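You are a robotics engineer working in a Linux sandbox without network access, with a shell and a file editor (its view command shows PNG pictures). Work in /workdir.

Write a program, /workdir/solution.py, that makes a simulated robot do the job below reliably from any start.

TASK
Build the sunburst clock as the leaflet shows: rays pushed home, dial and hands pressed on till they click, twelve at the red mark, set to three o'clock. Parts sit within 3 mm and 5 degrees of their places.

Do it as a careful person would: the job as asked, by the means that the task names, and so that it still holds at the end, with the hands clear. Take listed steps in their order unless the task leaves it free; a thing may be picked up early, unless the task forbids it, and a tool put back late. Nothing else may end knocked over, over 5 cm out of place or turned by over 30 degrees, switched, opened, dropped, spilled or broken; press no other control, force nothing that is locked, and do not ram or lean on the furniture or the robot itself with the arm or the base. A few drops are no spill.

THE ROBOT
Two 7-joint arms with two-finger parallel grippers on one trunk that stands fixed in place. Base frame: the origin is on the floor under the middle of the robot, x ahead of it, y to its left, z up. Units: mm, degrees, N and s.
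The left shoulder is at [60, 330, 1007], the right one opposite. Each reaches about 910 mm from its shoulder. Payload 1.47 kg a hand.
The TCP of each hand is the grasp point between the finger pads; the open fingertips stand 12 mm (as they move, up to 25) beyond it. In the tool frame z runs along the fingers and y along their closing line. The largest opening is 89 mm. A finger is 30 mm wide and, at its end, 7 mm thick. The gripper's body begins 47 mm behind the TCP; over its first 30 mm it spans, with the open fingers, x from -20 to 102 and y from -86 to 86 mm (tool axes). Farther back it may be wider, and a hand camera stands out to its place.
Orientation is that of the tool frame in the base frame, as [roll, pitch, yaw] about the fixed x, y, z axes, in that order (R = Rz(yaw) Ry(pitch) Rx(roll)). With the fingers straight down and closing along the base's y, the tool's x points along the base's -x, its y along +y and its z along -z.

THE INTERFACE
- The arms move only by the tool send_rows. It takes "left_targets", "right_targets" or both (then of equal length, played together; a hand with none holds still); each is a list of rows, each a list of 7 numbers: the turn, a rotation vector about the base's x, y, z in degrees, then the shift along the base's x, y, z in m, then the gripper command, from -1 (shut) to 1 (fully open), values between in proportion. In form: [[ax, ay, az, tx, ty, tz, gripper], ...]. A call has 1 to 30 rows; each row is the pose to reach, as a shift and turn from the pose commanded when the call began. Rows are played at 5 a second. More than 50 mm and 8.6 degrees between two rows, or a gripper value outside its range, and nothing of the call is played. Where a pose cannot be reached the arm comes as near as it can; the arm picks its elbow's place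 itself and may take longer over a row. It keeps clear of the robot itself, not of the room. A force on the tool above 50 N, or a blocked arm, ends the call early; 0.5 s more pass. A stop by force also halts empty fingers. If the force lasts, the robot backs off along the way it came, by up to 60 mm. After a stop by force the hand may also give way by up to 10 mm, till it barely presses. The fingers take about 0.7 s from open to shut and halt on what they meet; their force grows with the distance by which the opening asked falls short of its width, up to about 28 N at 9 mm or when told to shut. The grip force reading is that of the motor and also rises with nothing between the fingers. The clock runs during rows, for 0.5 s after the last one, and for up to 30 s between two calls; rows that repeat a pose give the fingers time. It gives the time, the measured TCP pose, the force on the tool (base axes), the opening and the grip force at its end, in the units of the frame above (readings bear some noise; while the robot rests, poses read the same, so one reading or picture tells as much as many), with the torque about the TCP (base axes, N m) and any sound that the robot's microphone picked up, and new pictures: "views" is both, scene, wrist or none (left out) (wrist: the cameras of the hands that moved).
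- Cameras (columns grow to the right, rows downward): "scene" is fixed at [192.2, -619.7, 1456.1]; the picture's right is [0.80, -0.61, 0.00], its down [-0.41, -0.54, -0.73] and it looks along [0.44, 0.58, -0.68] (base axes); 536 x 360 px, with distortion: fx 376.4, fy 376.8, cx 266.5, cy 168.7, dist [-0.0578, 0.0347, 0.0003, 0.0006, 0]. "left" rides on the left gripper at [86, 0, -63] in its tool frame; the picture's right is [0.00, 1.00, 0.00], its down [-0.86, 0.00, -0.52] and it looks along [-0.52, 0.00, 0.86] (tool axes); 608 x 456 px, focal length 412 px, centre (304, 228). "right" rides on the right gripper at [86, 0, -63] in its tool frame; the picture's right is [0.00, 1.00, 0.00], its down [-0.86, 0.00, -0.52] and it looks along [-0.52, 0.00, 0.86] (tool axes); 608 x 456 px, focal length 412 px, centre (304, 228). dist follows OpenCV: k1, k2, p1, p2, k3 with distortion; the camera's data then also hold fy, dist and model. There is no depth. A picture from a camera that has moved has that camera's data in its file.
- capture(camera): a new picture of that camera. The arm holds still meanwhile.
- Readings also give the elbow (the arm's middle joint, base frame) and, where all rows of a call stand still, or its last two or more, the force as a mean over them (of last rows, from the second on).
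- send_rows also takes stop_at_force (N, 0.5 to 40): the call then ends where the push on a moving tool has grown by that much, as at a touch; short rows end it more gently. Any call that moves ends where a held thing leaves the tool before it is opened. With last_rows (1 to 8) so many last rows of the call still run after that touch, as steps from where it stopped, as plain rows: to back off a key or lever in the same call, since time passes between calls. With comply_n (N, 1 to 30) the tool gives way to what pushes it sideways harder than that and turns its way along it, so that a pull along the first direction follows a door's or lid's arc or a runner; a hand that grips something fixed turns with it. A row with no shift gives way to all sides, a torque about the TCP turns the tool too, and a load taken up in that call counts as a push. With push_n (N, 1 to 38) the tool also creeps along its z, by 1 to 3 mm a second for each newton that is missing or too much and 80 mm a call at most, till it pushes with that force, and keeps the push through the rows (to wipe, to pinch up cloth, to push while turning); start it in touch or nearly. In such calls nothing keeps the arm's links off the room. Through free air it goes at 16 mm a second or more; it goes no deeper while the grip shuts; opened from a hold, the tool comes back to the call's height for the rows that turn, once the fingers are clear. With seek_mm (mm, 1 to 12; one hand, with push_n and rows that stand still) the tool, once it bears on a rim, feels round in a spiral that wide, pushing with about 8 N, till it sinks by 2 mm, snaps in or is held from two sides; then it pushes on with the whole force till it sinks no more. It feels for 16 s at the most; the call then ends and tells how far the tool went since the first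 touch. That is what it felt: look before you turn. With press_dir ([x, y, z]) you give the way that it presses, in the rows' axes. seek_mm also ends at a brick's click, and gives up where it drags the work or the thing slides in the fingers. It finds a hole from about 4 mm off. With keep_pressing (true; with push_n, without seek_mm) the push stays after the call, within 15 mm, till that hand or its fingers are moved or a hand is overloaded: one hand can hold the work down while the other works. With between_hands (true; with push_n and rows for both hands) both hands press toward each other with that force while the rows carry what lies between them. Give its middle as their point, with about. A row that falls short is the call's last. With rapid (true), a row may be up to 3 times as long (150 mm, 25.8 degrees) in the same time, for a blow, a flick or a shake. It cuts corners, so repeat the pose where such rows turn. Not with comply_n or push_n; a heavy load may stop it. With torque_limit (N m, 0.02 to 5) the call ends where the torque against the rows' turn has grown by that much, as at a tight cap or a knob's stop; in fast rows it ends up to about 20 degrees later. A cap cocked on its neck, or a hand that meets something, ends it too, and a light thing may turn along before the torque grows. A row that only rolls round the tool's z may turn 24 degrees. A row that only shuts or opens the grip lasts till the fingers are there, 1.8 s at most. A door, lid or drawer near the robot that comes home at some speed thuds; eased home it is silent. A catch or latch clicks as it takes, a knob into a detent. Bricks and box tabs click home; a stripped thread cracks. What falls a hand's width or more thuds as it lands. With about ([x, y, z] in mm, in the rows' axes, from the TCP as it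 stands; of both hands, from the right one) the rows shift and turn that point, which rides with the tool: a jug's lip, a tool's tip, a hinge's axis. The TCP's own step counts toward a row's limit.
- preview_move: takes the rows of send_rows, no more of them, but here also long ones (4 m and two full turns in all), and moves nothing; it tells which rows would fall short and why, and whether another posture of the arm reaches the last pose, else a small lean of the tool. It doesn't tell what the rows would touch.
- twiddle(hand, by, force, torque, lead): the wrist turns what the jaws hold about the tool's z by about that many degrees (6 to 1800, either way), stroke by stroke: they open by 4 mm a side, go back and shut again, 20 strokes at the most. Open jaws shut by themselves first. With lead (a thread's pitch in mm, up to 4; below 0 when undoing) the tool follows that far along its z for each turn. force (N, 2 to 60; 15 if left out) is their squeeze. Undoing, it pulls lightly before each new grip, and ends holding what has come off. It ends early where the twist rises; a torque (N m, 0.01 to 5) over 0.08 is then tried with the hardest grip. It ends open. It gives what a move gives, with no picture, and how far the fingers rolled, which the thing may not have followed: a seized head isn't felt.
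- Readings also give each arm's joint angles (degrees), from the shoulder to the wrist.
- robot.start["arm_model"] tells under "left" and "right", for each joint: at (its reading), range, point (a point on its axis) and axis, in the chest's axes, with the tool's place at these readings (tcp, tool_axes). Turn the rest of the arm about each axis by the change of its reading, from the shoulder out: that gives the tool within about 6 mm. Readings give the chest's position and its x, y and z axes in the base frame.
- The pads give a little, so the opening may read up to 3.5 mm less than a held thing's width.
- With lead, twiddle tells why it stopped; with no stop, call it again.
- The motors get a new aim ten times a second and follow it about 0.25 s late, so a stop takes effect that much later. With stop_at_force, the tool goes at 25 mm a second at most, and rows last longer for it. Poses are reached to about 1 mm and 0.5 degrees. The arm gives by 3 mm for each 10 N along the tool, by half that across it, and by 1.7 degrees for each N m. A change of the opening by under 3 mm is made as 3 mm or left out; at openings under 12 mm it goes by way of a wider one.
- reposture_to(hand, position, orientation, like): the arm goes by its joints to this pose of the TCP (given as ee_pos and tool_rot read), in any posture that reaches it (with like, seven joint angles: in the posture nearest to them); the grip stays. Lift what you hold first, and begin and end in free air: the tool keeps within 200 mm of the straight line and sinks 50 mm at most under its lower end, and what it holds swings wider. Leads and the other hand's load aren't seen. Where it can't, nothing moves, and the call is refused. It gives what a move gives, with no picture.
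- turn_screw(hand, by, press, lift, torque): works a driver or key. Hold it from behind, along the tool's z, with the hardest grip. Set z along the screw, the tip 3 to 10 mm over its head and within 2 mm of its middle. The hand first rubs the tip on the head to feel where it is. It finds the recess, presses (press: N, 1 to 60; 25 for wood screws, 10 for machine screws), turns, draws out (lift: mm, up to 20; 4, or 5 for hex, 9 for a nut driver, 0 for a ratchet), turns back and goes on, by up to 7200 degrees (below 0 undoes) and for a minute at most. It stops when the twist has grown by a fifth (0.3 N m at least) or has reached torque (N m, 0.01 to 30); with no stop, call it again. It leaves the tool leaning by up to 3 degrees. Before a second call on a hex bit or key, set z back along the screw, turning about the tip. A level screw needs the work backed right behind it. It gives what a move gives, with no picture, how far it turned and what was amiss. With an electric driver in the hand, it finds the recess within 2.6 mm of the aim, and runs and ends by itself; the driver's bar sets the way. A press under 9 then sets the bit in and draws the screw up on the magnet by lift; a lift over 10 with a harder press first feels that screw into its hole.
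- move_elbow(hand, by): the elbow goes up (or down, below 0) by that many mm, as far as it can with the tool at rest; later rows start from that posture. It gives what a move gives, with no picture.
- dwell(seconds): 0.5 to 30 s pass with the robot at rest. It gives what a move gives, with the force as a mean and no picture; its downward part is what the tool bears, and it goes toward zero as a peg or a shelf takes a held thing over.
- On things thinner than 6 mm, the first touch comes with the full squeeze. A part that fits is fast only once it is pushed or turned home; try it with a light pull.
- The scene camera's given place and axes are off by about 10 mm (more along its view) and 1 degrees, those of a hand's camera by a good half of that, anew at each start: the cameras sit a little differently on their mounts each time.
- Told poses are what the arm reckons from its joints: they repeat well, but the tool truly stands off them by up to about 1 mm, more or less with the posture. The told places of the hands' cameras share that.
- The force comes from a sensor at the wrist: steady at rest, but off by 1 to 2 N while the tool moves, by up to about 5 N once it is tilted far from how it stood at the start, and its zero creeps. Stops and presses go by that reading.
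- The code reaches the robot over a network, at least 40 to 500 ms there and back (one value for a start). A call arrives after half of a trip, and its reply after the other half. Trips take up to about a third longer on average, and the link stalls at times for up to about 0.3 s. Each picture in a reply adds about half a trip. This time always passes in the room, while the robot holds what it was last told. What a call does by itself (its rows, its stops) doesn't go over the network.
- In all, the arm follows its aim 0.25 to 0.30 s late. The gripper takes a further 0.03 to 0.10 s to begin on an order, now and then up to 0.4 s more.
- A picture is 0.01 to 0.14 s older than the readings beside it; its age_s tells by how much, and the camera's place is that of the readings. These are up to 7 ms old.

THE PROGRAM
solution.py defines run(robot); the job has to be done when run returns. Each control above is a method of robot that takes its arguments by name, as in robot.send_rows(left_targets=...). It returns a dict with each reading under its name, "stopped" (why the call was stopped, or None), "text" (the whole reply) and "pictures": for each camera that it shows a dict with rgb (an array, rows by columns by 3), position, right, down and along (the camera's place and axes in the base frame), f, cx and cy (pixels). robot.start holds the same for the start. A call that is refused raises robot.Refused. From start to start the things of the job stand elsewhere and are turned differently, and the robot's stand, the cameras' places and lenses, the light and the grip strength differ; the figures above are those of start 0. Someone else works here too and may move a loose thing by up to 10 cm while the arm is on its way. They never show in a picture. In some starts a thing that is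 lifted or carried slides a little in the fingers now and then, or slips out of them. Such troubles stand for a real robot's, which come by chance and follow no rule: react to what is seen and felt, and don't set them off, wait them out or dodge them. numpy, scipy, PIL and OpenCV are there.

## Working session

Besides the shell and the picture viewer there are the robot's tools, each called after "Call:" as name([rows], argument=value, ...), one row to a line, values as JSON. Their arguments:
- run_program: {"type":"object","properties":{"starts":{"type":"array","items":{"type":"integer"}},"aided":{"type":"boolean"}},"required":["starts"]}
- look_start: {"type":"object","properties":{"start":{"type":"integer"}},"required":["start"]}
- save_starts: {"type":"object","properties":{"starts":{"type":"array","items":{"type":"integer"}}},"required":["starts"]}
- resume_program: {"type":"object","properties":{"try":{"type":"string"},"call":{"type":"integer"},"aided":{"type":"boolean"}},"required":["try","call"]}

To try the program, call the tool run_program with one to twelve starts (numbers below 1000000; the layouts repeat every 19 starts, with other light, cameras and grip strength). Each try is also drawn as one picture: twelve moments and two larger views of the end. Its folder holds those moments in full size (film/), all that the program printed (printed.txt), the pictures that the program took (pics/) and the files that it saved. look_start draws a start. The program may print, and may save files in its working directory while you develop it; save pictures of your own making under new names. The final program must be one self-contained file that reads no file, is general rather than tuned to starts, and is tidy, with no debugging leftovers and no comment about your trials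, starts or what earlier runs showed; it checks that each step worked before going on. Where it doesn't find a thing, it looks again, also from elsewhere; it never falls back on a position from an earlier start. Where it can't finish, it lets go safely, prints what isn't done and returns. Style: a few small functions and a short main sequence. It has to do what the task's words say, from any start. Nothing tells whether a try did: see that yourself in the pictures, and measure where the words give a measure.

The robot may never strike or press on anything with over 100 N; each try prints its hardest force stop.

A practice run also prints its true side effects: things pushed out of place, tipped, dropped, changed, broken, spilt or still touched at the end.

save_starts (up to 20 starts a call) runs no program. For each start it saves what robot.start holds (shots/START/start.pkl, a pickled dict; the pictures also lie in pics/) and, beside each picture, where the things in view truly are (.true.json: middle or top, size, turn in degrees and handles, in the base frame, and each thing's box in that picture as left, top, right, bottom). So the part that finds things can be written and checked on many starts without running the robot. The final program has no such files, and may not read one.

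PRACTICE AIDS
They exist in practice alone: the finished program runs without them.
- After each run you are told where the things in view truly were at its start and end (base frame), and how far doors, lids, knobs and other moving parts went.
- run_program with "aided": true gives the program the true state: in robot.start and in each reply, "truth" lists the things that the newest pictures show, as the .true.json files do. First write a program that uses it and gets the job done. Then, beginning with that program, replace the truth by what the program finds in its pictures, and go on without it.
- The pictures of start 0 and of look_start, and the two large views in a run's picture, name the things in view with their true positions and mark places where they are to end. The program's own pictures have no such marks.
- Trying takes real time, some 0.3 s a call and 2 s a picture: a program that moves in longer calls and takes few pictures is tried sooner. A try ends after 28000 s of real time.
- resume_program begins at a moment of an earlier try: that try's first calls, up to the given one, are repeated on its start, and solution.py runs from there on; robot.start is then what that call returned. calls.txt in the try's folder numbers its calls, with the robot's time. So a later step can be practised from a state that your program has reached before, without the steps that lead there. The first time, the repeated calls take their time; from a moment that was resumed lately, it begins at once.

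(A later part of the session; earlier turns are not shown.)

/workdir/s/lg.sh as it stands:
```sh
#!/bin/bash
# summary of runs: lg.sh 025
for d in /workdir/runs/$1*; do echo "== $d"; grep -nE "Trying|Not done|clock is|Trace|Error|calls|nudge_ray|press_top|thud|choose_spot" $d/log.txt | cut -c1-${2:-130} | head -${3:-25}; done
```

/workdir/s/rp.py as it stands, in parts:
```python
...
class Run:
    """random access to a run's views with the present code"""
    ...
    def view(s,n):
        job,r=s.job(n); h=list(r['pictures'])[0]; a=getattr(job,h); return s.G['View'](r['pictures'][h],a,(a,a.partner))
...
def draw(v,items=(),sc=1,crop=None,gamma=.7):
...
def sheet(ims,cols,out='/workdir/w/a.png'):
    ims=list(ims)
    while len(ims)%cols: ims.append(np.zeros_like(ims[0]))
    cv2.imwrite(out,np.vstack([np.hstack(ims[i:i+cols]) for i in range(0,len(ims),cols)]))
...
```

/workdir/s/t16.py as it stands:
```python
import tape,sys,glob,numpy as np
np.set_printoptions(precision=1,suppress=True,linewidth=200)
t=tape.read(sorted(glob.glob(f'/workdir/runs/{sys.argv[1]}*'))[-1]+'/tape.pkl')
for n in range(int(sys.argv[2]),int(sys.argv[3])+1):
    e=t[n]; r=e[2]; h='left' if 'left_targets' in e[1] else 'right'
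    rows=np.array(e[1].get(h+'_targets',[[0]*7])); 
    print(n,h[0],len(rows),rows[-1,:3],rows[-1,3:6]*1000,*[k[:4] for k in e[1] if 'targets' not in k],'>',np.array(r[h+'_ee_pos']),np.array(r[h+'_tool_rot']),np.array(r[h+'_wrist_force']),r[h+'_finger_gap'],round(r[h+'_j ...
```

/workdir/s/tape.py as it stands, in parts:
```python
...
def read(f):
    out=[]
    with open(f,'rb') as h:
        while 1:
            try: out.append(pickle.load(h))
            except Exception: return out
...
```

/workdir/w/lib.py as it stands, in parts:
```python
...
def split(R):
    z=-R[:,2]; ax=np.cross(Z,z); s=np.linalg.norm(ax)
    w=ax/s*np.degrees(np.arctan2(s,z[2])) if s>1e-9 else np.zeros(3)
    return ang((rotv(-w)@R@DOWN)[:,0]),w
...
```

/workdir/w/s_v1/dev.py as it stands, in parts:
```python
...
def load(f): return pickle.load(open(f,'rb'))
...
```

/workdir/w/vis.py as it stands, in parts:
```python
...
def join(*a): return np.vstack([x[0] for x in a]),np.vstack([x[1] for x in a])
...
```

```bash
cd /workdir/s; ./lg.sh 025 130 40
```

```text
== /workdir/runs/025_start60
15:  38 choose_spot [608. -64.   0.] walnut ray:60 brass rod:-75
174:Trying again: no walnut ray is in sight
181:Trying again: no walnut ray is in sight
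188:Trying again: no walnut ray is in sight
195:Trying again: no walnut ray is in sight
202:Trying again: no walnut ray is in sight
209:Trying again: no walnut ray is in sight
216:Trying again: no walnut ray is in sight
223:Trying again: no walnut ray is in sight
230:Trying again: no walnut ray is in sight
237:Trying again: no walnut ray is in sight
244:Trying again: no walnut ray is in sight
251:Trying again: no walnut ray is in sight
258:Trying again: no walnut ray is in sight
263:771 nudge_ray  walnut ray 240 4.2
271:Trying again: no walnut ray is in sight
278:Trying again: no walnut ray is in sight
285:Trying again: no walnut ray is in sight
292:Trying again: no walnut ray is in sight
299:Trying again: no walnut ray is in sight
306:Trying again: no walnut ray is in sight
313:Trying again: no walnut ray is in sight
320:Trying again: no walnut ray is in sight
327:Trying again: no walnut ray is in sight
334:Trying again: no walnut ray is in sight
341:Trying again: no walnut ray is in sight
342:Not done: walnut rays, brass rods, dial, hour hand, minute hand, last check
343:calls 1153 cpu 538
== /workdir/runs/025_start65
15:  38 choose_spot [596.  44.   0.] walnut ray:60 brass rod:-75
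194:352 nudge_ray  walnut ray 120 1.8
362:652 nudge_ray  brass rod 210 3.3
382:681 nudge_ray  brass rod 30 3.3
388:692 nudge_ray  brass rod 90 3.5
390:699 nudge_ray  brass rod 330 2.9
437:Trying again: the rays do not show round the dial
441:Trying again: the rays do not show round the dial
465:Trying again: the rays do not show round the dial
490:Trying again: the rays do not show round the dial
499:Trying again: the rays do not show round the dial
508:Trying again: the left hand did not get where it was sent
514:Trying again: the rays do not show round the dial
518:Trying again: the rays do not show round the dial
522:Trying again: no minute hand is in sight
526:Trying again: no minute hand is in sight
531:Trying again: no minute hand is in sight
535:Trying again: the rays do not show round the dial
536:Not done: minute hand, last check
537:calls 1109 cpu 208
== /workdir/runs/025_start67
15:  38 choose_spot [600.   0.   0.] walnut ray:75 brass rod:-75
148:    270 ! stopped in row 2 (left hand): the held thing left the tool; the commanded p thud 
149:Trying again: the left hand did not get where it was sent
165:Trying again: the fingers missed the walnut ray
315:561 nudge_ray  brass rod 30 3.7
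357:635 nudge_ray  brass rod 270 4.0
385:689 nudge_ray  brass rod 210 2.4
427:761 nudge_ray  brass rod 270 3.1
520:897 nudge_ray  walnut ray 120 5.8
522:904 nudge_ray  walnut ray 180 5.6
524:Trying again: the fingers met something on the way to the walnut ray
529:912 nudge_ray  walnut ray 120 5.5
531:919 nudge_ray  walnut ray 180 5.5
533:926 nudge_ray  walnut ray 300 5.4
535:934 nudge_ray  brass rod 90 4.8
537:Trying again: the fingers missed the brass rod
543:947 nudge_ray  walnut ray 120 5.8
545:955 nudge_ray  walnut ray 180 5.4
547:962 nudge_ray  walnut ray 300 5.6
549:970 nudge_ray  brass rod 30 2.1
551:977 nudge_ray  brass rod 90 4.8
553:985 nudge_ray  brass rod 150 7.5
555:992 nudge_ray  brass rod 210 3.2
557:999 nudge_ray  brass rod 270 5.9
559:1007 nudge_ray  brass rod 330 7.0
565:1016 nudge_ray  walnut ray 120 5.8
567:1024 nudge_ray  walnut ray 180 5.9
569:1031 nudge_ray  walnut ray 240 5.8
575:1041 nudge_ray  walnut ray 180 5.3
577:1049 nudge_ray  brass rod 150 8.7
579:1056 nudge_ray  brass rod 210 5.8
581:1064 nudge_ray  brass rod 270 7.2
587:1074 nudge_ray  walnut ray 120 5.9
589:1082 nudge_ray  walnut ray 240 5.7
591:1090 nudge_ray  brass rod 210 10.3
593:1099 nudge_ray  brass rod 330 3.8
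595:Not done: last check
596:calls 1110 cpu 119
== /workdir/runs/025_start68
17:  39 choose_spot [ 596. -108.    0.] walnut ray:60 brass rod:-75
151:Trying again: the left hand did not get where it was sent
194:Trying again: the left hand did not get where it was sent
236:Trying again: the right hand did not get where it was sent
247:Trying again: the fingers met something on the way to the brass rod
258:Trying again: the fingers met something on the way to the brass rod
267:Trying again: the right hand did not get where it was sent
276:Trying again: the right hand did not get where it was sent
285:Trying again: the right hand did not get where it was sent
332:Trying again: the fingers met something on the way to the brass rod
341:Trying again: the right hand did not get where it was sent
350:Trying again: the right hand did not get where it was sent
359:Trying again: the right hand did not get where it was sent
370:Trying again: the fingers met something on the way to the brass rod
379:Trying again: the right hand did not get where it was sent
388:Trying again: the right hand did not get where it was sent
397:Trying again: the right hand did not get where it was sent
408:Trying again: the fingers met something on the way to the brass rod
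417:Trying again: the right hand did not get where it was sent
426:Trying again: the right hand did not get where it was sent
435:Trying again: the right hand did not get where it was sent
444:Trying again: the right hand did not get where it was sent
482:Trying again: the right hand did not get where it was sent
493:Trying again: the fingers met something on the way to the brass rod
504:Trying again: the fingers met something on the way to the brass rod
513:Trying again: the right hand did not get where it was sent
524:Trying again: the fingers met something on the way to the brass rod
533:Trying again: the right hand did not get where it was sent
542:Trying again: the right hand did not get where it was sent
551:Trying again: the right hand did not get where it was sent
560:Trying again: the right hand did not get where it was sent
569:Trying again: the right hand did not get where it was sent
580:Trying again: the fingers met something on the way to the brass rod
619:Trying again: the fingers missed the brass rod
630:Trying again: the fingers missed the brass rod
632:Not done: brass rods, dial, hour hand, minute hand, last check
633:calls 981 cpu 178
== /workdir/runs/025_start72
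15:  42 choose_spot [ 596. -108.    0.] walnut ray:60 brass rod:-75
329:580 nudge_ray  brass rod 150 3.4
371:650 nudge_ray  brass rod 30 3.3
377:659 nudge_ray  walnut ray 300 2.6
405:713 nudge_ray  brass rod 270 2.4
510:874 nudge_ray  walnut ray 0 6.1
512:881 nudge_ray  walnut ray 60 5.3
514:888 nudge_ray  walnut ray 240 5.5
516:Trying again: the fingers met something on the way to the walnut ray
521:896 nudge_ray  walnut ray 60 4.5
523:903 nudge_ray  walnut ray 240 3.7
525:910 nudge_ray  walnut ray 300 5.6
527:917 nudge_ray  brass rod 30 8.9
529:924 nudge_ray  brass rod 90 6.4
535:933 nudge_ray  walnut ray 300 5.8
537:940 nudge_ray  brass rod 150 3.5
539:947 nudge_ray  brass rod 270 2.7
541:955 nudge_ray  brass rod 330 8.8
547:965 nudge_ray  walnut ray 240 5.5
549:972 nudge_ray  walnut ray 300 5.6
551:979 nudge_ray  brass rod 90 4.6
557:988 nudge_ray  walnut ray 240 5.4
559:995 nudge_ray  walnut ray 300 5.5
561:1002 nudge_ray  brass rod 150 3.2
563:Trying again: the fingers missed the brass rod
569:1014 nudge_ray  walnut ray 240 5.4
571:1021 nudge_ray  walnut ray 300 5.5
573:1028 nudge_ray  brass rod 210 7.6
575:Trying again: the fingers missed the brass rod
577:Not done: last check
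578:calls 1040 cpu 115
== /workdir/runs/025_start74
15:  38 choose_spot [600.   0.   0.] walnut ray:75 brass rod:-75
322:573 nudge_ray  brass rod 150 3.0
369:Trying again: the fingers met something on the way to the brass rod
379:Trying again: the fingers met something on the way to the brass rod
384:667 nudge_ray  brass rod 30 2.6
395:Trying again: the fingers met something on the way to the brass rod
405:Trying again: the fingers met something on the way to the brass rod
415:Trying again: the fingers met something on the way to the brass rod
425:Trying again: the fingers missed the brass rod
436:Trying again: the fingers missed the brass rod
447:Trying again: the fingers missed the brass rod
458:Trying again: the fingers missed the brass rod
508:Trying again: the rays do not show round the dial
517:Trying again: the rays do not show round the dial
537:Trying again: the rays do not show round the dial
595:Not done: dial, hour hand, minute hand, last check
596:calls 983 cpu 125
```

```bash
cd /workdir/s; sed -n '140,152p;185,196p;226,270p' ../runs/025_start68/log.txt | cut -c1-190
```

```text
  254 close_on left drum gap 9.7 off [-0.1 -0.2  0. ] tilt [-18.5  -7.5] j7 -54.8
  259 find drum  <[ 596.4 -108.   752.2] h60.9 t[-0.  0.] s0.98> err [ 0.2 -0.4 -1.8] -0.1
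    259 see drum <[ 596.4 -108.   754.7] h60.9 t[-0.  0.] s0.97> moved [-0.  -0.  -0.1] err [ 0.2 -0.4  0.7] -0.1
  259 inspect 60:0.7 120:-0.3 180:-0.7 240:-0.9 | true 60:-1.0 120:0.0 180:1.0 240:1.5
  259 inspect  | true 
259 fit_ray  left walnut ray 0
259 fetch_ray  left walnut ray 0
  263 find walnut ray  <[697.7 169.2 751.7] h-94.9 t[-0.5  0.1] s0.89> err [-0.3  0.  -0.3] 0.1
    265 see walnut ray <[697.6 169.3 752.5] h-94.8 t[0.1 0.1] s0.88> moved [-0.  -0.1  0.8] err [-0.3 -0.1  0.5] 0.2
  267 close_on left walnut ray gap 23.9 off [0.2 0.6 0.4] tilt [0.1 0.1] j7 -55.2
    273 !   
Trying again: the left hand did not get where it was sent
    274 !   
  329 inspect  | true 
329 fit_ray  left walnut ray 300
329 fetch_ray  left walnut ray 300
  333 find walnut ray  <[789.5 161.8 751.6] h-94.9 t[-1.1  0.2] s0.89> err [-0.9 -0.3 -0.4] 0.1
    335 see walnut ray <[789.4 161.4 752.2] h-94.8 t[0.5 0.1] s0.85> moved [ 0.5 -0.   0.5] err [-0.4 -0.3  0.2] 0.2
  337 close_on left walnut ray gap 24.8 off [ 0.7 -0.1  0.7] tilt [-0.3 -8.9] j7 -64.4
    343 !   
344 hold_both  left walnut ray <[659.8   9.5 735.2] h61.7 t[0. 0.] s0.00>
    345 !   
Trying again: the left hand did not get where it was sent
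  350 find drum  <[ 596.5 -107.5  752.1] h121.8 t[-0.  0.] s0.98> err [ 0.2 -0.7 -1.9] -0.2
    350 see drum <[ 596.5 -107.5  754.7] h121.8 t[-0.  0.] s0.97> moved [ 0.   0.  -0.1] err [ 0.2 -0.7  0.7] -0.2
    396 see drum <[ 597.4 -105.5  754.5] h122.2 t[ 0. -0.] s0.96> moved [-0.   0.1 -0.2] err [ 1.  -1.1  0.5] 0.2
  399 close_on right drum gap 9.7 off [0.  0.5 0.8] tilt [  5.6 -19.2] j7 -21.7
  404 find drum  <[ 595.6 -108.3  752.8] h134.8 t[ 0. -0.] s0.98> err [ 0.7 -0.2 -1.2] -0.2
    404 see drum <[ 595.6 -108.3  754.7] h134.8 t[-0. -0.] s0.98> moved [ 0.  -0.  -0.1] err [ 0.7 -0.2  0.7] -0.2
  404 inspect 0:-0.2 60:-1.4 120:0.2 180:-0.6 240:-0.5 300:0.3 | true 0:0.8 60:0.5 120:0.7 180:0.1 240:0.2 300:-0.2
  404 inspect  | true 
404 fit_ray  right brass rod 150
404 fetch_ray  right brass rod 150
  408 find brass rod  <[ 642.9 -341.4  733.6] h-178.9 t[-0.   0.9] s0.94> err [ 0.1 -0.7 -3.4] 0.1
    410 !   
Trying again: the right hand did not get where it was sent
  416 find drum  <[ 595.6 -107.8  752.7] h135.2 t[-0. -0.] s0.98> err [ 1.1 -0.6 -1.3] 0.2
    416 see drum <[ 595.6 -107.8  754.7] h135.1 t[-0. -0.] s0.98> moved [-0.   0.  -0.1] err [ 1.1 -0.6  0.7] 0.1
  416 inspect 0:-0.1 60:-1.4 120:0.2 180:-0.5 240:-0.4 300:0.4 | true 0:0.8 60:0.5 120:0.7 180:0.1 240:0.2 300:-0.2
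  416 inspect  | true 
416 fit_ray  right brass rod 150
416 fetch_ray  right brass rod 150
  420 find brass rod  <[ 643.4 -341.5  735.7] h-178.9 t[-0.   0.6] s0.90> err [-0.4 -0.6 -1.3] 0.1
    422 !   
    423 see brass rod <[ 643.6 -341.2  735.8] h-179.0 t[-0.2  3.1] s0.86> moved [-0.2 -0.4  0.1] err [-0.6 -0.9 -1.2] 0.0
    424 !   
Trying again: the fingers met something on the way to the brass rod
  430 find drum  <[ 596.2 -108.2  752.8] h135.1 t[0. 0.] s0.98> err [ 0.4 -0.7 -1.2] 0.1
    430 see drum <[ 596.2 -108.2  754.7] h135.0 t[-0. -0.] s0.98> moved [-0.  -0.  -0.1] err [ 0.4 -0.7  0.7] 0.0
  430 inspect 0:-0.2 60:-1.3 120:0.2 180:-0.5 240:-0.4 300:0.4 | true 0:0.8 60:0.5 120:0.7 180:0.1 240:0.2 300:-0.2
  430 inspect  | true 
430 fit_ray  right brass rod 150
430 fetch_ray  right brass rod 150
  434 find brass rod  <[ 642.8 -341.2  734.3] h-178.8 t[-0.   0.7] s0.94> err [ 0.2 -0.9 -2.7] 0.2
    436 !   
    437 see brass rod <[ 643.6 -341.1  736.3] h-178.8 t[-0.2  3.6] s0.86> moved [-0.8 -0.1  2. ] err [-0.6 -1.  -0.7] 0.2
    438 !   
Trying again: the fingers met something on the way to the brass rod
  444 find drum  <[ 596.  -108.1  752.7] h135.1 t[ 0. -0.] s0.98> err [ 0.7 -0.7 -1.3] 0.1
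    444 see drum <[ 596.  -108.1  754.7] h135.0 t[-0. -0.] s0.98> moved [-0.   0.  -0.1] err [ 0.7 -0.7  0.7] 0.0
  444 inspect 0:-0.2 60:-1.4 120:0.1 180:-0.6 240:-0.4 300:0.4 | true 0:0.8 60:0.5 120:0.7 180:0.1 240:0.2 300:-0.2
  444 inspect  | true 
444 fit_ray  right brass rod 150
444 fetch_ray  right brass rod 150
  448 find brass rod  <[ 642.9 -341.3  734.5] h-178.9 t[-0.   0.5] s0.93> err [ 0.1 -0.8 -2.5] 0.1
    450 !   
Trying again: the right hand did not get where it was sent
  456 find drum  <[ 596.  -108.1  753. ] h135.1 t[-0. -0.] s0.98> err [ 0.6 -0.6 -1. ] 0.1
    456 see drum <[ 596.  -108.1  754.7] h135.0 t[-0. -0.] s0.98> moved [ 0.   0.  -0.1] err [ 0.6 -0.6  0.7] 0.0
  456 inspect 0:-0.1 60:-1.3 120:0.3 180:-0.5 240:-0.3 300:0.4 | true 0:0.8 60:0.5 120:0.7 180:0.1 240:0.2 300:-0.2
```

```bash
cd /workdir/s; cat > t19.py <<'E'
import tape,sys,glob,numpy as np
np.set_printoptions(precision=0,suppress=True,linewidth=200)
t=tape.read(sorted(glob.glob(f'/workdir/runs/{sys.argv[1]}*'))[-1]+'/tape.pkl')
for a in sys.argv[2:]:
  for n in range(*([int(a),int(a)+1] if '-' not in a else [int(a.split('-')[0]),int(a.split('-')[1])+1])):
    e=t[n]; r=e[2]; h='left' if 'left_targets' in e[1] else 'right' if 'right_targets' in e[1] else e[1]['hand']
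    rows=np.array(e[1].get(h+'_targets',[[0]*7])); 
    print(n,h[0],len(rows),rows[-1,:3],rows[-1,3:6]*1000,'>',np.array(r[h+'_ee_pos']),np.array(r[h+'_tool_rot']),np.array(r[h+'_joint angles']),np.array(r[h+'_elbow']),r[h+'_finger_gap'],(r['stopped'] or '')[15:70])
    for l in r['text'].split('\n'):
        if 'short' in l: print('     ',l[:400])
E
python t19.py 025_start68 268-274 340-346 408-411 420-425; python t19.py 025_start65 870-885
```

```text
268 l 2 [-0.  0. -0.] [ 0.  0. 48.] > [698. 170. 822.] [180.   0. -95.] [ 160.  -62. -121.   71.  -52.   74.  -57.] [ 331.  379. 1120.] 23.9 
269 l 19 [  0.   0. 156.] [ -37. -162.    0.] > [660.   7. 822.] [-180.    0.   61.] [175. -83. -91.  59. -84.  93. 115.] [ 354.  302. 1042.] 23.9 
270 l 2 [-0.  0. -0.] [  1.   1. -45.] > [662.   8. 778.] [180.   0.  61.] [175. -86. -93.  60. -85.  89. 116.] [ 356.  305. 1023.] 23.9 
271 l 9 [-0.  0. -0.] [ -1.  -0. -20.] > [661.   8. 757.] [-180.    1.   61.] [175. -88. -94.  60. -86.  87. 115.] [ 356.  304. 1014.] 23.9 
272 l 1 [0. 0. 0.] [0. 0. 0.] > [661.   8. 757.] [-180.    1.   61.] [175. -88. -94.  60. -86.  87. 115.] [ 356.  304. 1014.] 35.6 
273 l 3 [-0.  0. -0.] [  0.   0. 104.] > [661.   8. 833.] [-180.    1.   61.] [176. -82. -91.  58. -81.  93. 115.] [ 353.  300. 1049.] 35.6 
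      left hand out of reach, approached as far as the arm can: row 3 (row 3: joint 1 at its end (1 is at the shoulder); short by 27.0 mm and 0.0 degrees)
274 l 1 [-0.  0. -0.] [ 0.  0. 28.] > [660.  10. 844.] [-180.    0.   61.] [176. -80. -91.  58. -81.  94. 114.] [ 352.  300. 1054.] 35.6 
      left hand out of reach, approached as far as the arm can: row 1 (row 1: joint 1 at its end (1 is at the shoulder); short by 16.0 mm and 0.0 degrees)
340 l 2 [-0.  0. -0.] [ -1.   0. -44.] > [660.   9. 776.] [-180.   -0.   62.] [ 175.  -82. -101.   61.  -77.   84.  116.] [ 355.  306. 1040.] 24.8 
341 l 9 [-0.  0. -0.] [ -0.   0. -19.] > [659.   9. 758.] [-180.   -0.   62.] [ 175.  -83. -102.   62.  -78.   83.  116.] [ 356.  306. 1032.] 24.8 
342 l 1 [0. 0. 0.] [0. 0. 0.] > [660.  10. 758.] [-180.    0.   62.] [ 175.  -83. -102.   61.  -78.   83.  116.] [ 356.  305. 1031.] 36.4 
343 l 3 [ 0. -0.  0.] [  0.   0. 103.] > [660.  11. 856.] [-180.    0.   62.] [175. -78. -93.  58. -78.  94. 115.] [ 351.  301. 1064.] 36.4 
      left hand out of reach, approached as far as the arm can: row 3 (row 3: joint 1 at its end (1 is at the shoulder); short by 4.0 mm and 0.0 degrees)
344 l 1 [ 0.  0. -0.] [-1. -1.  4.] > [659.  11. 858.] [-180.    0.   62.] [176. -78. -93.  58. -78.  94. 115.] [ 350.  300. 1065.] 36.4 
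345 l 1 [ 0. -0. -0.] [ 1. -1. 27.] > [660.  12. 865.] [-180.    0.   62.] [176. -77. -93.  58. -78.  94. 115.] [ 350.  300. 1069.] 88.8 
      left hand out of reach, approached as far as the arm can: row 1 (row 1: joint 1 at its end (1 is at the shoulder); short by 20.0 mm and 0.0 degrees)
346 l 1 [-0.  0.  0.] [0. 0. 0.] > [660.  12. 865.] [-180.    0.   62.] [176. -77. -93.  58. -78.  94. 115.] [ 350.  300. 1069.] 88.8 
408 r 1 [0. 0. 0.] [0. 0. 0.] > [ 604. -341.  894.] [-180.  -31.   -0.] [ 119.  -12. -124.  134.  -39.    9.   29.] [ 142. -389. 1287.] 88.8 
409 r 20 [  45.   11. -131.] [ 31.  -1. -70.] > [ 634. -341.  823.] [-176.    5. -138.] [ 150.  -30. -149.  109.  -22.   41.  151.] [ 233. -398. 1240.] 22.0 
410 r 6 [  2.   7. -41.] [ 10.  -0. -21.] > [ 643. -342.  806.] [ 180.   -0. -174.] [ 175.  -33. -175.   99.   -3.   48.  175.] [ 262. -344. 1225.] 22.0 
      right hand out of reach, approached as far as the arm can: row 6 (row 6: joint 1, 3, 7 at its end (1 is at the shoulder); short by 2.0 mm and 4.0 degrees)
411 r 2 [-0. -0.  0.] [ 0.  0. 55.] > [ 642. -342.  860.] [ 180.   -0. -174.] [ 173.  -28. -173.   97.   -4.   55.  176.] [ 243. -347. 1241.] 22.0 
420 r 1 [0. 0. 0.] [0. 0. 0.] > [ 603. -340.  895.] [-180.  -31.   -0.] [ 140.   -8. -143.  136.  -16.    7.   11.] [ 142. -358. 1292.] 88.8 
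421 r 20 [  45.   12. -131.] [ 31.  -1. -71.] > [ 634. -340.  823.] [-176.    5. -138.] [ 150.  -30. -149.  109.  -22.   40.  152.] [ 233. -397. 1240.] 21.6 
422 r 6 [  2.   7. -41.] [ 10.  -1. -21.] > [ 644. -342.  805.] [ 179.    0. -175.] [ 175.  -33. -175.  100.   -2.   48.  175.] [ 262. -345. 1225.] 21.6 
      right hand out of reach, approached as far as the arm can: row 6 (row 6: joint 1, 3, 7 at its end (1 is at the shoulder); short by 2.0 mm and 4.0 degrees)
423 r 1 [0. 0. 0.] [0. 0. 0.] > [ 644. -343.  804.] [ 179.    0. -175.] [ 174.  -33. -175.  100.   -2.   48.  175.] [ 262. -345. 1225.] 21.6 
424 r 18 [-1.  3. -4.] [ -0.   2. -46.] > [ 643. -344.  786.] [ 179.   -1. -176.] [ 174.  -35. -175.   99.   -2.   47.  176.] [ 272. -348. 1215.] 21.6 
      right hand out of reach, approached as far as the arm can: row 5 (row 5: joint 1, 3, 7 at its end (1 is at the shoulder); short by 5.0 mm and 2.0 degrees)
425 r 3 [ 0.  0. -0.] [ 0.  0. 75.] > [ 643. -344.  861.] [ 179.   -1. -176.] [ 173.  -29. -174.   96.   -2.   57.  175.] [ 246. -346. 1239.] 21.6 
870 l 7 [-0.  0. -0.] [ 84. 208.  76.] > [ 644.  250. 1102.] [-180.  -31.   -0.] [110. -38. -78. 104. -57.  62.  43.] [ 166.  473. 1246.] 88.3 
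871 l 1 [0. 0. 0.] [0. 0. 0.] > [ 644.  250. 1101.] [-180.  -31.   -0.] [110. -38. -78. 104. -57.  62.  43.] [ 166.  473. 1246.] 88.3 
872 l 9 [-0. -0. -0.] [  42.  168. -241.] > [687. 418. 860.] [180. -31.  -0.] [ 109.  -56. -108.  110.  -83.   38.   41.] [ 190.  552. 1157.] 88.3 
873 l 1 [0. 0. 0.] [0. 0. 0.] > [687. 418. 860.] [-180.  -31.   -0.] [ 109.  -56. -108.  110.  -83.   38.   41.] [ 189.  552. 1157.] 88.3 
874 l 5 [ 1. 31. -2.] [ 42.   1. -51.] > [729. 420. 809.] [180.   0.  -2.] [ 141.  -70. -115.   63.  -60.   79.   14.] [ 309.  472. 1087.] 31.7 
875 l 1 [0. 0. 0.] [0. 0. 0.] > [729. 420. 809.] [180.   0.  -2.] [ 141.  -70. -115.   63.  -60.   79.   14.] [ 309.  472. 1087.] 31.7 
876 l 17 [1. 2. 0.] [ -0.  -1. -44.] > [728. 418. 765.] [-180.    2.   -2.] [ 143.  -74. -118.   61.  -61.   78.   14.] [ 318.  466. 1065.] 31.7 
877 l 1 [0. 0. 0.] [0. 0. 0.] > [728. 418. 765.] [-180.    2.   -2.] [ 143.  -74. -118.   61.  -61.   78.   14.] [ 318.  466. 1065.] 14.1 
878 l 2 [0. 0. 0.] [ 0.  0. 62.] > [728. 418. 826.] [-180.    2.   -2.] [ 143.  -69. -115.   59.  -59.   83.   13.] [ 314.  461. 1090.] 14.1 
879 l 17 [  3.  -1. 139.] [-127. -377.    7.] > [606.  57. 833.] [-180.    0.  131.] [ 175.  -43. -139.   89.  -31.   60.  175.] [ 291.  314. 1195.] 14.1 
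      left hand out of reach, approached as far as the arm can: row 17 (row 17: joint 1, 7 at its end (1 is at the shoulder); short by 16.0 mm and 6.0 degrees)
880 l 2 [0. 0. 0.] [0. 0. 0.] > [606.  57. 833.] [-180.   -0.  131.] [ 175.  -43. -139.   89.  -31.   60.  175.] [ 291.  314. 1194.] 14.1 
881 l 28 [0. 0. 0.] [  0.   0. -77.] > [607.  60. 804.] [-179.    0.  130.] [ 175.  -46. -140.   90.  -32.   57.  175.] [ 300.  316. 1183.] 14.1 
      left hand out of reach, approached as far as the arm can: row 7 (row 7: joint 1, 7 at its end (1 is at the shoulder); short by 5.0 mm and 1.0 degrees)
882 l 1 [0. 0. 0.] [0. 0. 0.] > [607.  60. 804.] [-179.   -0.  130.] [ 175.  -46. -140.   90.  -32.   57.  175.] [ 300.  316. 1183.] 28.0 
883 l 2 [-0.  0. -0.] [ 0.  0. 57.] > [606.  59. 862.] [-179.    0.  130.] [ 173.  -41. -136.   88.  -30.   63.  174.] [ 284.  319. 1202.] 28.0 
884 l 11 [ 1. -0.  0.] [-86. 361.  98.] > [520. 421. 959.] [-180.    0.  130.] [ 117.   -1. -128.  118.   -1.   62.  120.] [ 114.  345. 1299.] 28.0 
885 r 1 [ 0.  0. -0.] [0. 0. 0.] > [ 520. -420.  960.] [180.  -0.  35.] [-108.   -1.   96.  118.    1.   62.  -47.] [ 113. -335. 1300.] 41.9 
```

```bash
cd /workdir/s; sed -n '360,470p' ../runs/025_start74/log.txt | grep -vE "inspect|see drum|find drum|fit_ray|fetch_ray" | cut -c1-190; sed -n '608,632p' ../runs/025_start68/log.txt | grep -vE "inspect|see drum|find drum|fit_ray|fetch_ray" | cut -c1-190
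```

```text
  647 find brass rod  <[ 502.3 -359.9  735.7] h-90.7 t[ 0.3 -0.1] s0.93> err [-0.1 -0.6 -1.3] 0.3
    649 see brass rod <[ 502.4 -359.4  735.5] h-90.5 t[-3.3 -0.3] s0.90> moved [-0.5  0.1 -0.1] err [-0.6 -0.5 -1.5] 0.5
    650 ! stopped in row 10 (right hand): the force on the tool changed by as much as  
Trying again: the fingers met something on the way to the brass rod
  659 find brass rod  <[ 502.3 -360.6  733.1] h-90.6 t[-0.7 -0.1] s0.96> err [ 0.7 -0.6 -3.9] 0.4
    661 see brass rod <[ 502.5 -359.5  735.7] h-90.5 t[-3.3 -0.3] s0.90> moved [-1.1  0.2  2.6] err [-0.5 -0.4 -1.3] 0.5
    662 ! stopped in row 10 (right hand): the force on the tool changed by as much as  
Trying again: the fingers met something on the way to the brass rod
667 nudge_ray  brass rod 30 2.6
  671 close_on right brass rod gap 12.1 off [-0.1 -0.  -0.4] tilt [ 0. -0.] j7 14.1
  680 find brass rod  <[ 502.2 -360.7  733.1] h-90.6 t[-0.7 -0. ] s0.97> err [ 0.7 -0.7 -3.9] 0.4
    682 see brass rod <[ 502.6 -359.6  735.8] h-90.4 t[-3.4 -0.2] s0.91> moved [-1.1  0.4  2.7] err [-0.4 -0.3 -1.2] 0.6
    683 ! stopped in row 10 (right hand): the force on the tool changed by as much as  
Trying again: the fingers met something on the way to the brass rod
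  692 find brass rod  <[ 502.3 -360.5  733.2] h-90.6 t[-0.6 -0. ] s0.96> err [ 0.5 -0.6 -3.8] 0.4
    694 see brass rod <[ 502.5 -359.5  735.7] h-90.5 t[-3.2 -0.2] s0.91> moved [-1.   0.2  2.5] err [-0.5 -0.4 -1.3] 0.5
    695 ! stopped in row 10 (right hand): the force on the tool changed by as much as  
Trying again: the fingers met something on the way to the brass rod
  704 find brass rod  <[ 502.4 -360.7  733.2] h-90.6 t[-0.6 -0. ] s0.96> err [ 0.7 -0.5 -3.8] 0.4
    706 see brass rod <[ 502.4 -359.6  735.9] h-90.5 t[-3.3 -0.1] s0.91> moved [-1.1 -0.   2.6] err [-0.4 -0.5 -1.1] 0.5
    707 ! stopped in row 10 (right hand): the force on the tool changed by as much as  
Trying again: the fingers met something on the way to the brass rod
  716 find brass rod  <[ 502.3 -360.6  733.2] h-90.7 t[-0.6 -0. ] s0.96> err [ 0.6 -0.6 -3.8] 0.3
    718 see brass rod <[ 502.3 -359.5  735.9] h-90.6 t[-3.3 -0.2] s0.91> moved [-1.1  0.1  2.7] err [-0.5 -0.6 -1.1] 0.4
    719 ! stopped in row 11 (right hand): the force on the tool changed by as much as  
Trying again: the fingers missed the brass rod
    722 force [0.1 0.8 0.8] tcp [ 502.5 -359.8  768.8] | other [0.4 0.7 0.8] [520.4 420.3 960.4]
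  732 find brass rod  <[ 502.4 -360.7  733.7] h-90.6 t[-0.6 -0. ] s0.96> err [ 0.7 -0.4 -3.3] 0.4
    734 see brass rod <[ 502.6 -359.7  736. ] h-90.5 t[-3.4 -0.2] s0.91> moved [-1.   0.1  2.3] err [-0.3 -0.3 -1. ] 0.5
    735 ! stopped in row 11 (right hand): the force on the tool changed by as much as  
Trying again: the fingers missed the brass rod
    738 force [0.5 0.7 0.9] tcp [ 502.7 -360.   767.8] | other [0.  0.4 0.6] [520.5 420.3 960.4]
  748 find brass rod  <[ 502.4 -360.9  733. ] h-90.6 t[-0.6 -0. ] s0.96> err [ 0.9 -0.5 -4. ] 0.4
    750 see brass rod <[ 502.7 -359.8  735.9] h-90.5 t[-3.5 -0.2] s0.89> moved [-1.1  0.4  2.9] err [-0.2 -0.2 -1.1] 0.5
    751 ! stopped in row 13 (right hand): the force on the tool changed by as much as  
Trying again: the fingers missed the brass rod
    754 force [0.7 0.9 4.3] tcp [ 503.6 -359.4  767. ] | other [0.1 0.3 0.7] [520.4 420.4 960.4]
  764 find brass rod  <[ 503.6 -360.4  733.2] h-91.1 t[-0.7 -0. ] s0.96> err [ 0.4 -0.3 -3.8] -0.1
    766 see brass rod <[ 503.5 -359.3  736. ] h-91.0 t[-3.4 -0.1] s0.91> moved [-1.1 -0.   2.8] err [-0.7 -0.4 -1. ] 0.0
    767 ! stopped in row 13 (right hand): the force on the tool changed by as much as  
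Trying again: the fingers missed the brass rod
    770 force [0.6 0.9 5.7] tcp [ 505.1 -359.7  766.9] | other [0.  0.4 0.6] [520.4 420.3 960.4]
  780 find brass rod  <[ 499.8 -360.5  732.8] h-93.0 t[-0.8 -0. ] s0.96> err [ 0.5  0.1 -4.2] -0.0
    782 see brass rod <[ 500.  -359.3  735.8] h-92.9 t[-3.5 -0.2] s0.89> moved [-1.2  0.2  3.1] err [-0.7  0.3 -1.2] 0.1
    783 ! stopped in row 16 (right hand): the force on the tool changed by as much as  
  785 close_on right brass rod gap 11.2 off [0.1 0.  3.9] tilt [-3.5 -0.2] j7 117.6
791 hold_both  right brass rod <[ 638.2 -128.4  737.5] h-74.4 t[-2.7 -0.8] s0.00>
  941 close_on right drum gap 9.9 off [-0.2  0.5  0.2] tilt [ -3.4 -19.7] j7 21.9
  950 find brass rod  <[ 642.7 -341.   734. ] h-178.8 t[-0.   0.4] s0.94> err [ 0.3 -1.1 -3. ] 0.2
    953 see brass rod <[ 643.5 -341.   735.4] h-178.8 t[-0.1  3.5] s0.85> moved [-0.8  0.   1.4] err [-0.5 -1.  -1.6] 0.2
    954 ! stopped in row 13 (right hand): the force on the tool changed by as much as  
Trying again: the fingers missed the brass rod
    957 force [0.  0.3 4. ] tcp [ 644.5 -341.3  766.9] | other [ 0.9  0.  -0.7] [519.7 420.  960.4]
  968 find brass rod  <[ 643.6 -335.7  735.2] h178.7 t[-0.   0.6] s0.92> err [-0.6 -1.2 -1.8] -0.3
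    971 see brass rod <[ 644.2 -335.8  736.1] h178.7 t[-0.1  3.4] s0.88> moved [-0.5  0.1  0.9] err [-1.2 -1.1 -0.9] -0.3
    972 ! stopped in row 13 (right hand): the force on the tool changed by as much as  
Trying again: the fingers missed the brass rod
    975 force [-0.5  0.5  3.5] tcp [ 644.7 -335.1  767.7] | other [ 0.8  0.3 -0.8] [519.7 420.  960.4]
Not done: brass rods, dial, hour hand, minute hand, last check
```

```bash
cd /workdir/s; python - <<'E'
from rp import *
ims=[]
for run,ns in (('025_start74',(647,649,780)),('025_start68',(950,953,971))):
    R=Run(run)
    for n in ns: ims.append(draw(R.view(n)))
sheet(ims,3)
E
python t16.py 025_start74 648 651; python t16.py 025_start74 718 723;  python t16.py 025_start74 782 786; python t16.py 025_start68 953 957
```

```text
648 r 15 [ 25.   24.1 -88.3] [ 39.6  -1.3 -91.3] > [ 502.8 -359.4  802. ] [-179.8    0.2  -90.9] [0.  0.2 0.9] 21.6 96 
649 r 1 [0. 0. 0.] [0. 0. 0.] view > [ 502.5 -359.5  801.9] [-179.8    0.2  -90.7] [0.  0.1 1.1] 21.6 96 
650 r 17 [-3.5 -0.1  0.2] [ -0.2  -0.1 -43.8] stop > [ 502.5 -359.5  769.1] [-179.7   -2.1  -90.6] [-0.2  0.3  1.5] 21.6 103 10 (right hand): the force on the tool changed by as mu
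651 r 3 [ 0.  0. -0.] [ 0.   0.  91.4] > [ 502.6 -359.7  859.9] [-179.7   -2.1  -90.6] [0.2 0.3 1.2] 21.6 92 
718 r 1 [0. 0. 0.] [0. 0. 0.] view > [ 502.1 -359.9  802.2] [-179.7   -0.9  -90.6] [0.1 0.5 0.8] 21.6 104 
719 r 17 [-2.4  0.1  0. ] [  0.2   0.2 -44.2] stop > [ 502.7 -360.3  767.4] [-179.7   -2.9  -90.7] [-0.3  0.5  1. ] 21.6 112 11 (right hand): the force on the tool changed by as mu
720 r 3 [0. 0. 0.] [0.  0.  0.7] > [ 502.4 -359.7  768.8] [-179.7   -2.9  -90.7] [0.5 0.6 0.8] 21.6 112 
721 r 1 [0. 0. 0.] [0. 0. 0.] > [ 502.5 -359.8  768.8] [-179.7   -2.9  -90.7] [0.4 0.7 0.6] 0.0 112 
722 r 2 [0. 0. 0.] [0. 0. 0.] > [ 502.5 -359.8  768.8] [-179.7   -2.9  -90.7] [0.1 0.8 0.8] 0.0 112 
723 r 1 [0. 0. 0.] [0. 0. 0.] > [ 502.5 -359.8  768.8] [-179.7   -2.9  -90.7] [0.3 0.7 0.8] 13.9 112 
782 r 1 [0. 0. 0.] [0. 0. 0.] view > [ 500.4 -360.   802.2] [-179.6   -0.9  -93.2] [0.1 0.8 0.8] 22.4 108 
783 r 17 [-2.5  0.2  0.3] [ -0.5   0.5 -44.1] stop > [ 500.  -359.5  761.5] [-179.6   -3.3  -92.7] [-0.6  0.9  2.7] 22.4 118 16 (right hand): the force on the tool changed by as mu
784 r 3 [0. 0. 0.] [0.  0.  0.7] > [ 499.7 -359.5  761.5] [-179.6   -3.3  -92.7] [-0.2  1.   1.1] 22.4 118 
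785 r 1 [0. 0. 0.] [0. 0. 0.] > [ 500.  -359.5  762. ] [-179.6   -3.3  -92.7] [0.5 1.2 1.9] 11.2 118 
786 r 2 [ 0.  0. -0.] [ 0.   0.  64.7] > [ 499.2 -359.3  826.7] [-179.7   -3.2  -92.7] [0.1 0.7 0.1] 11.2 106 
953 r 1 [0. 0. 0.] [0. 0. 0.] view > [ 643.2 -340.5  802.6] [ 179.9   -0.3 -178.8] [-0.4  0.2 -0.2] 21.6 153 
954 r 17 [-0.2  3.2 -0. ] [  0.1  -0.5 -44.4] stop > [ 643.7 -341.4  763.6] [-179.8   -3.4 -178.8] [-0.3  0.5 -0.1] 21.6 154 13 (right hand): the force on the tool changed by as mu
955 r 3 [0. 0. 0.] [0.  0.  0.7] > [ 643.7 -341.4  764.9] [-179.8   -3.4 -178.8] [-0.2  0.2 -0.2] 21.6 154 
956 r 1 [0. 0. 0.] [0. 0. 0.] > [ 644.5 -341.3  766.9] [-179.8   -3.2 -178.8] [-0.1  0.3  4.1] 0.0 154 
957 r 2 [0. 0. 0.] [0. 0. 0.] > [ 644.5 -341.3  766.9] [-179.8   -3.2 -178.8] [0.  0.3 4. ] 0.0 154 
```

View /workdir/w/a.png

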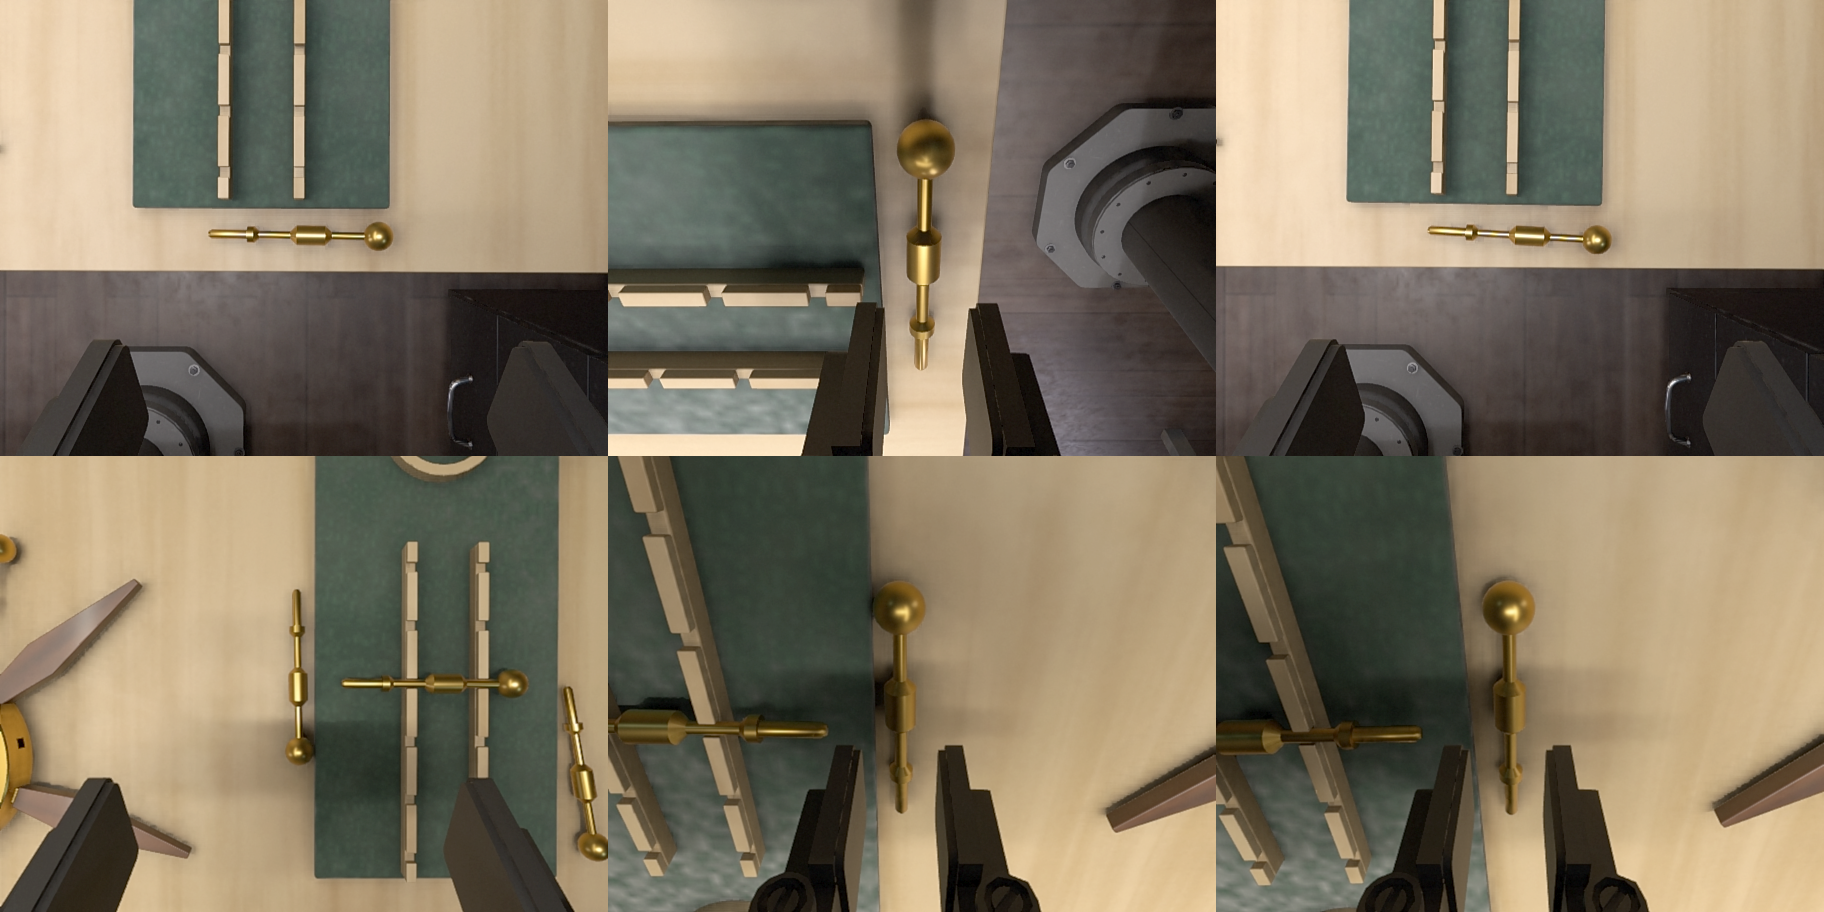

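```bash
cd /workdir; ls shots | head -30; ls shots/0 shots/0/pics; python - <<'E'
import json,glob,numpy as np
np.set_printoptions(precision=0,suppress=True)
for s in range(19):
    fs=glob.glob(f'shots/{s}/pics/*.true.json')+glob.glob(f'shots/{s}/*.true.json')
    seen={}
    for f in fs:
        d=json.load(open(f)); d=d if isinstance(d,list) else d.get('things',d)
        for t in d: seen[(t['name'],tuple(t.get('centre',t.get('top',[0]))))]=t
    if s==0: print({k[0] for k in seen}); print(list(seen.values())[0])
    rods=[t for k,t in seen.items() if k[0]=='brass rod']
    wal=[t for k,t in seen.items() if k[0]=='walnut ray']
    print(s,len(rods),len(wal),' '.join(f"{np.array(t['centre'])}@{t['yaw']:.0f}" for t in rods if abs(t['centre'][2]-750)>1),'| W',' '.join(f"{np.array(t['centre'])}@{t['yaw']:.0f}" for t in wal if abs(t['centre'][2]-752)>1))
E
```

```text
0
1
10
11
12
13
14
15
16
17
18
2
3
4
5
6
7
8
9
shots/0:
pics
start.pkl

shots/0/pics:
000_left.json
000_left.png
000_left.true.json
000_right.json
000_right.png
000_right.true.json
000_scene.json
000_scene.png
000_scene.true.json
{'clock drum', 'long minute hand', 'walnut ray', 'short hour hand', 'brass rod', 'clock dial'}
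{'name': 'clock drum', 'centre': [633.0, -76.0, 756.0], 'size': [124.0, 124.0, 52.0], 'yaw': 108.0, 'tilt': 0, 'foot_top_z': [730.0, 783.0], 'box': [0, 238, 123, 339]}
0 6 6 [ 500. -346.  737.]@-85 | W 
1 6 6 [ 846. -346.  737.]@-6 [ 550. -562.  737.]@-5 | W 
2 6 6  | W 
3 6 6 [ 605. -543.  737.]@-161 [ 551. -376.  737.]@85 [ 726. -536.  737.]@-2 | W 
4 6 6 [ 683. -284.  737.]@4 [ 841. -285.  737.]@1 [ 504. -461.  737.]@87 | W 
5 6 6 [ 595. -510.  737.]@163 | W 
6 6 6  | W 
7 6 6  | W 
8 6 6 [ 629. -367.  743.]@77 [ 672. -148.  737.]@-177 [ 865. -168.  737.]@-24 | W 
9 6 6 [ 686. -391.  737.]@164 | W 
10 6 6 [ 486. -339.  737.]@-94 [ 734. -185.  737.]@-1 | W 
11 6 6 [ 523. -370.  746.]@68 [ 649. -342.  737.]@-179 [ 588. -524.  737.]@-172 [ 738. -386.  745.]@6 | W 
12 6 6  | W 
13 6 6 [ 547. -497.  737.]@12 | W 
14 6 6 [ 505. -365.  737.]@-89 [ 608. -286.  737.]@176 | W 
15 6 6 [ 505. -405.  741.]@110 [ 602. -474.  745.]@174 | W 
16 6 6  | W 
17 6 6 [ 809. -269.  746.]@45 [ 503. -354.  737.]@-91 | W 
18 6 6 [ 599. -432.  737.]@-160 [ 587. -168.  737.]@10 | W 
```

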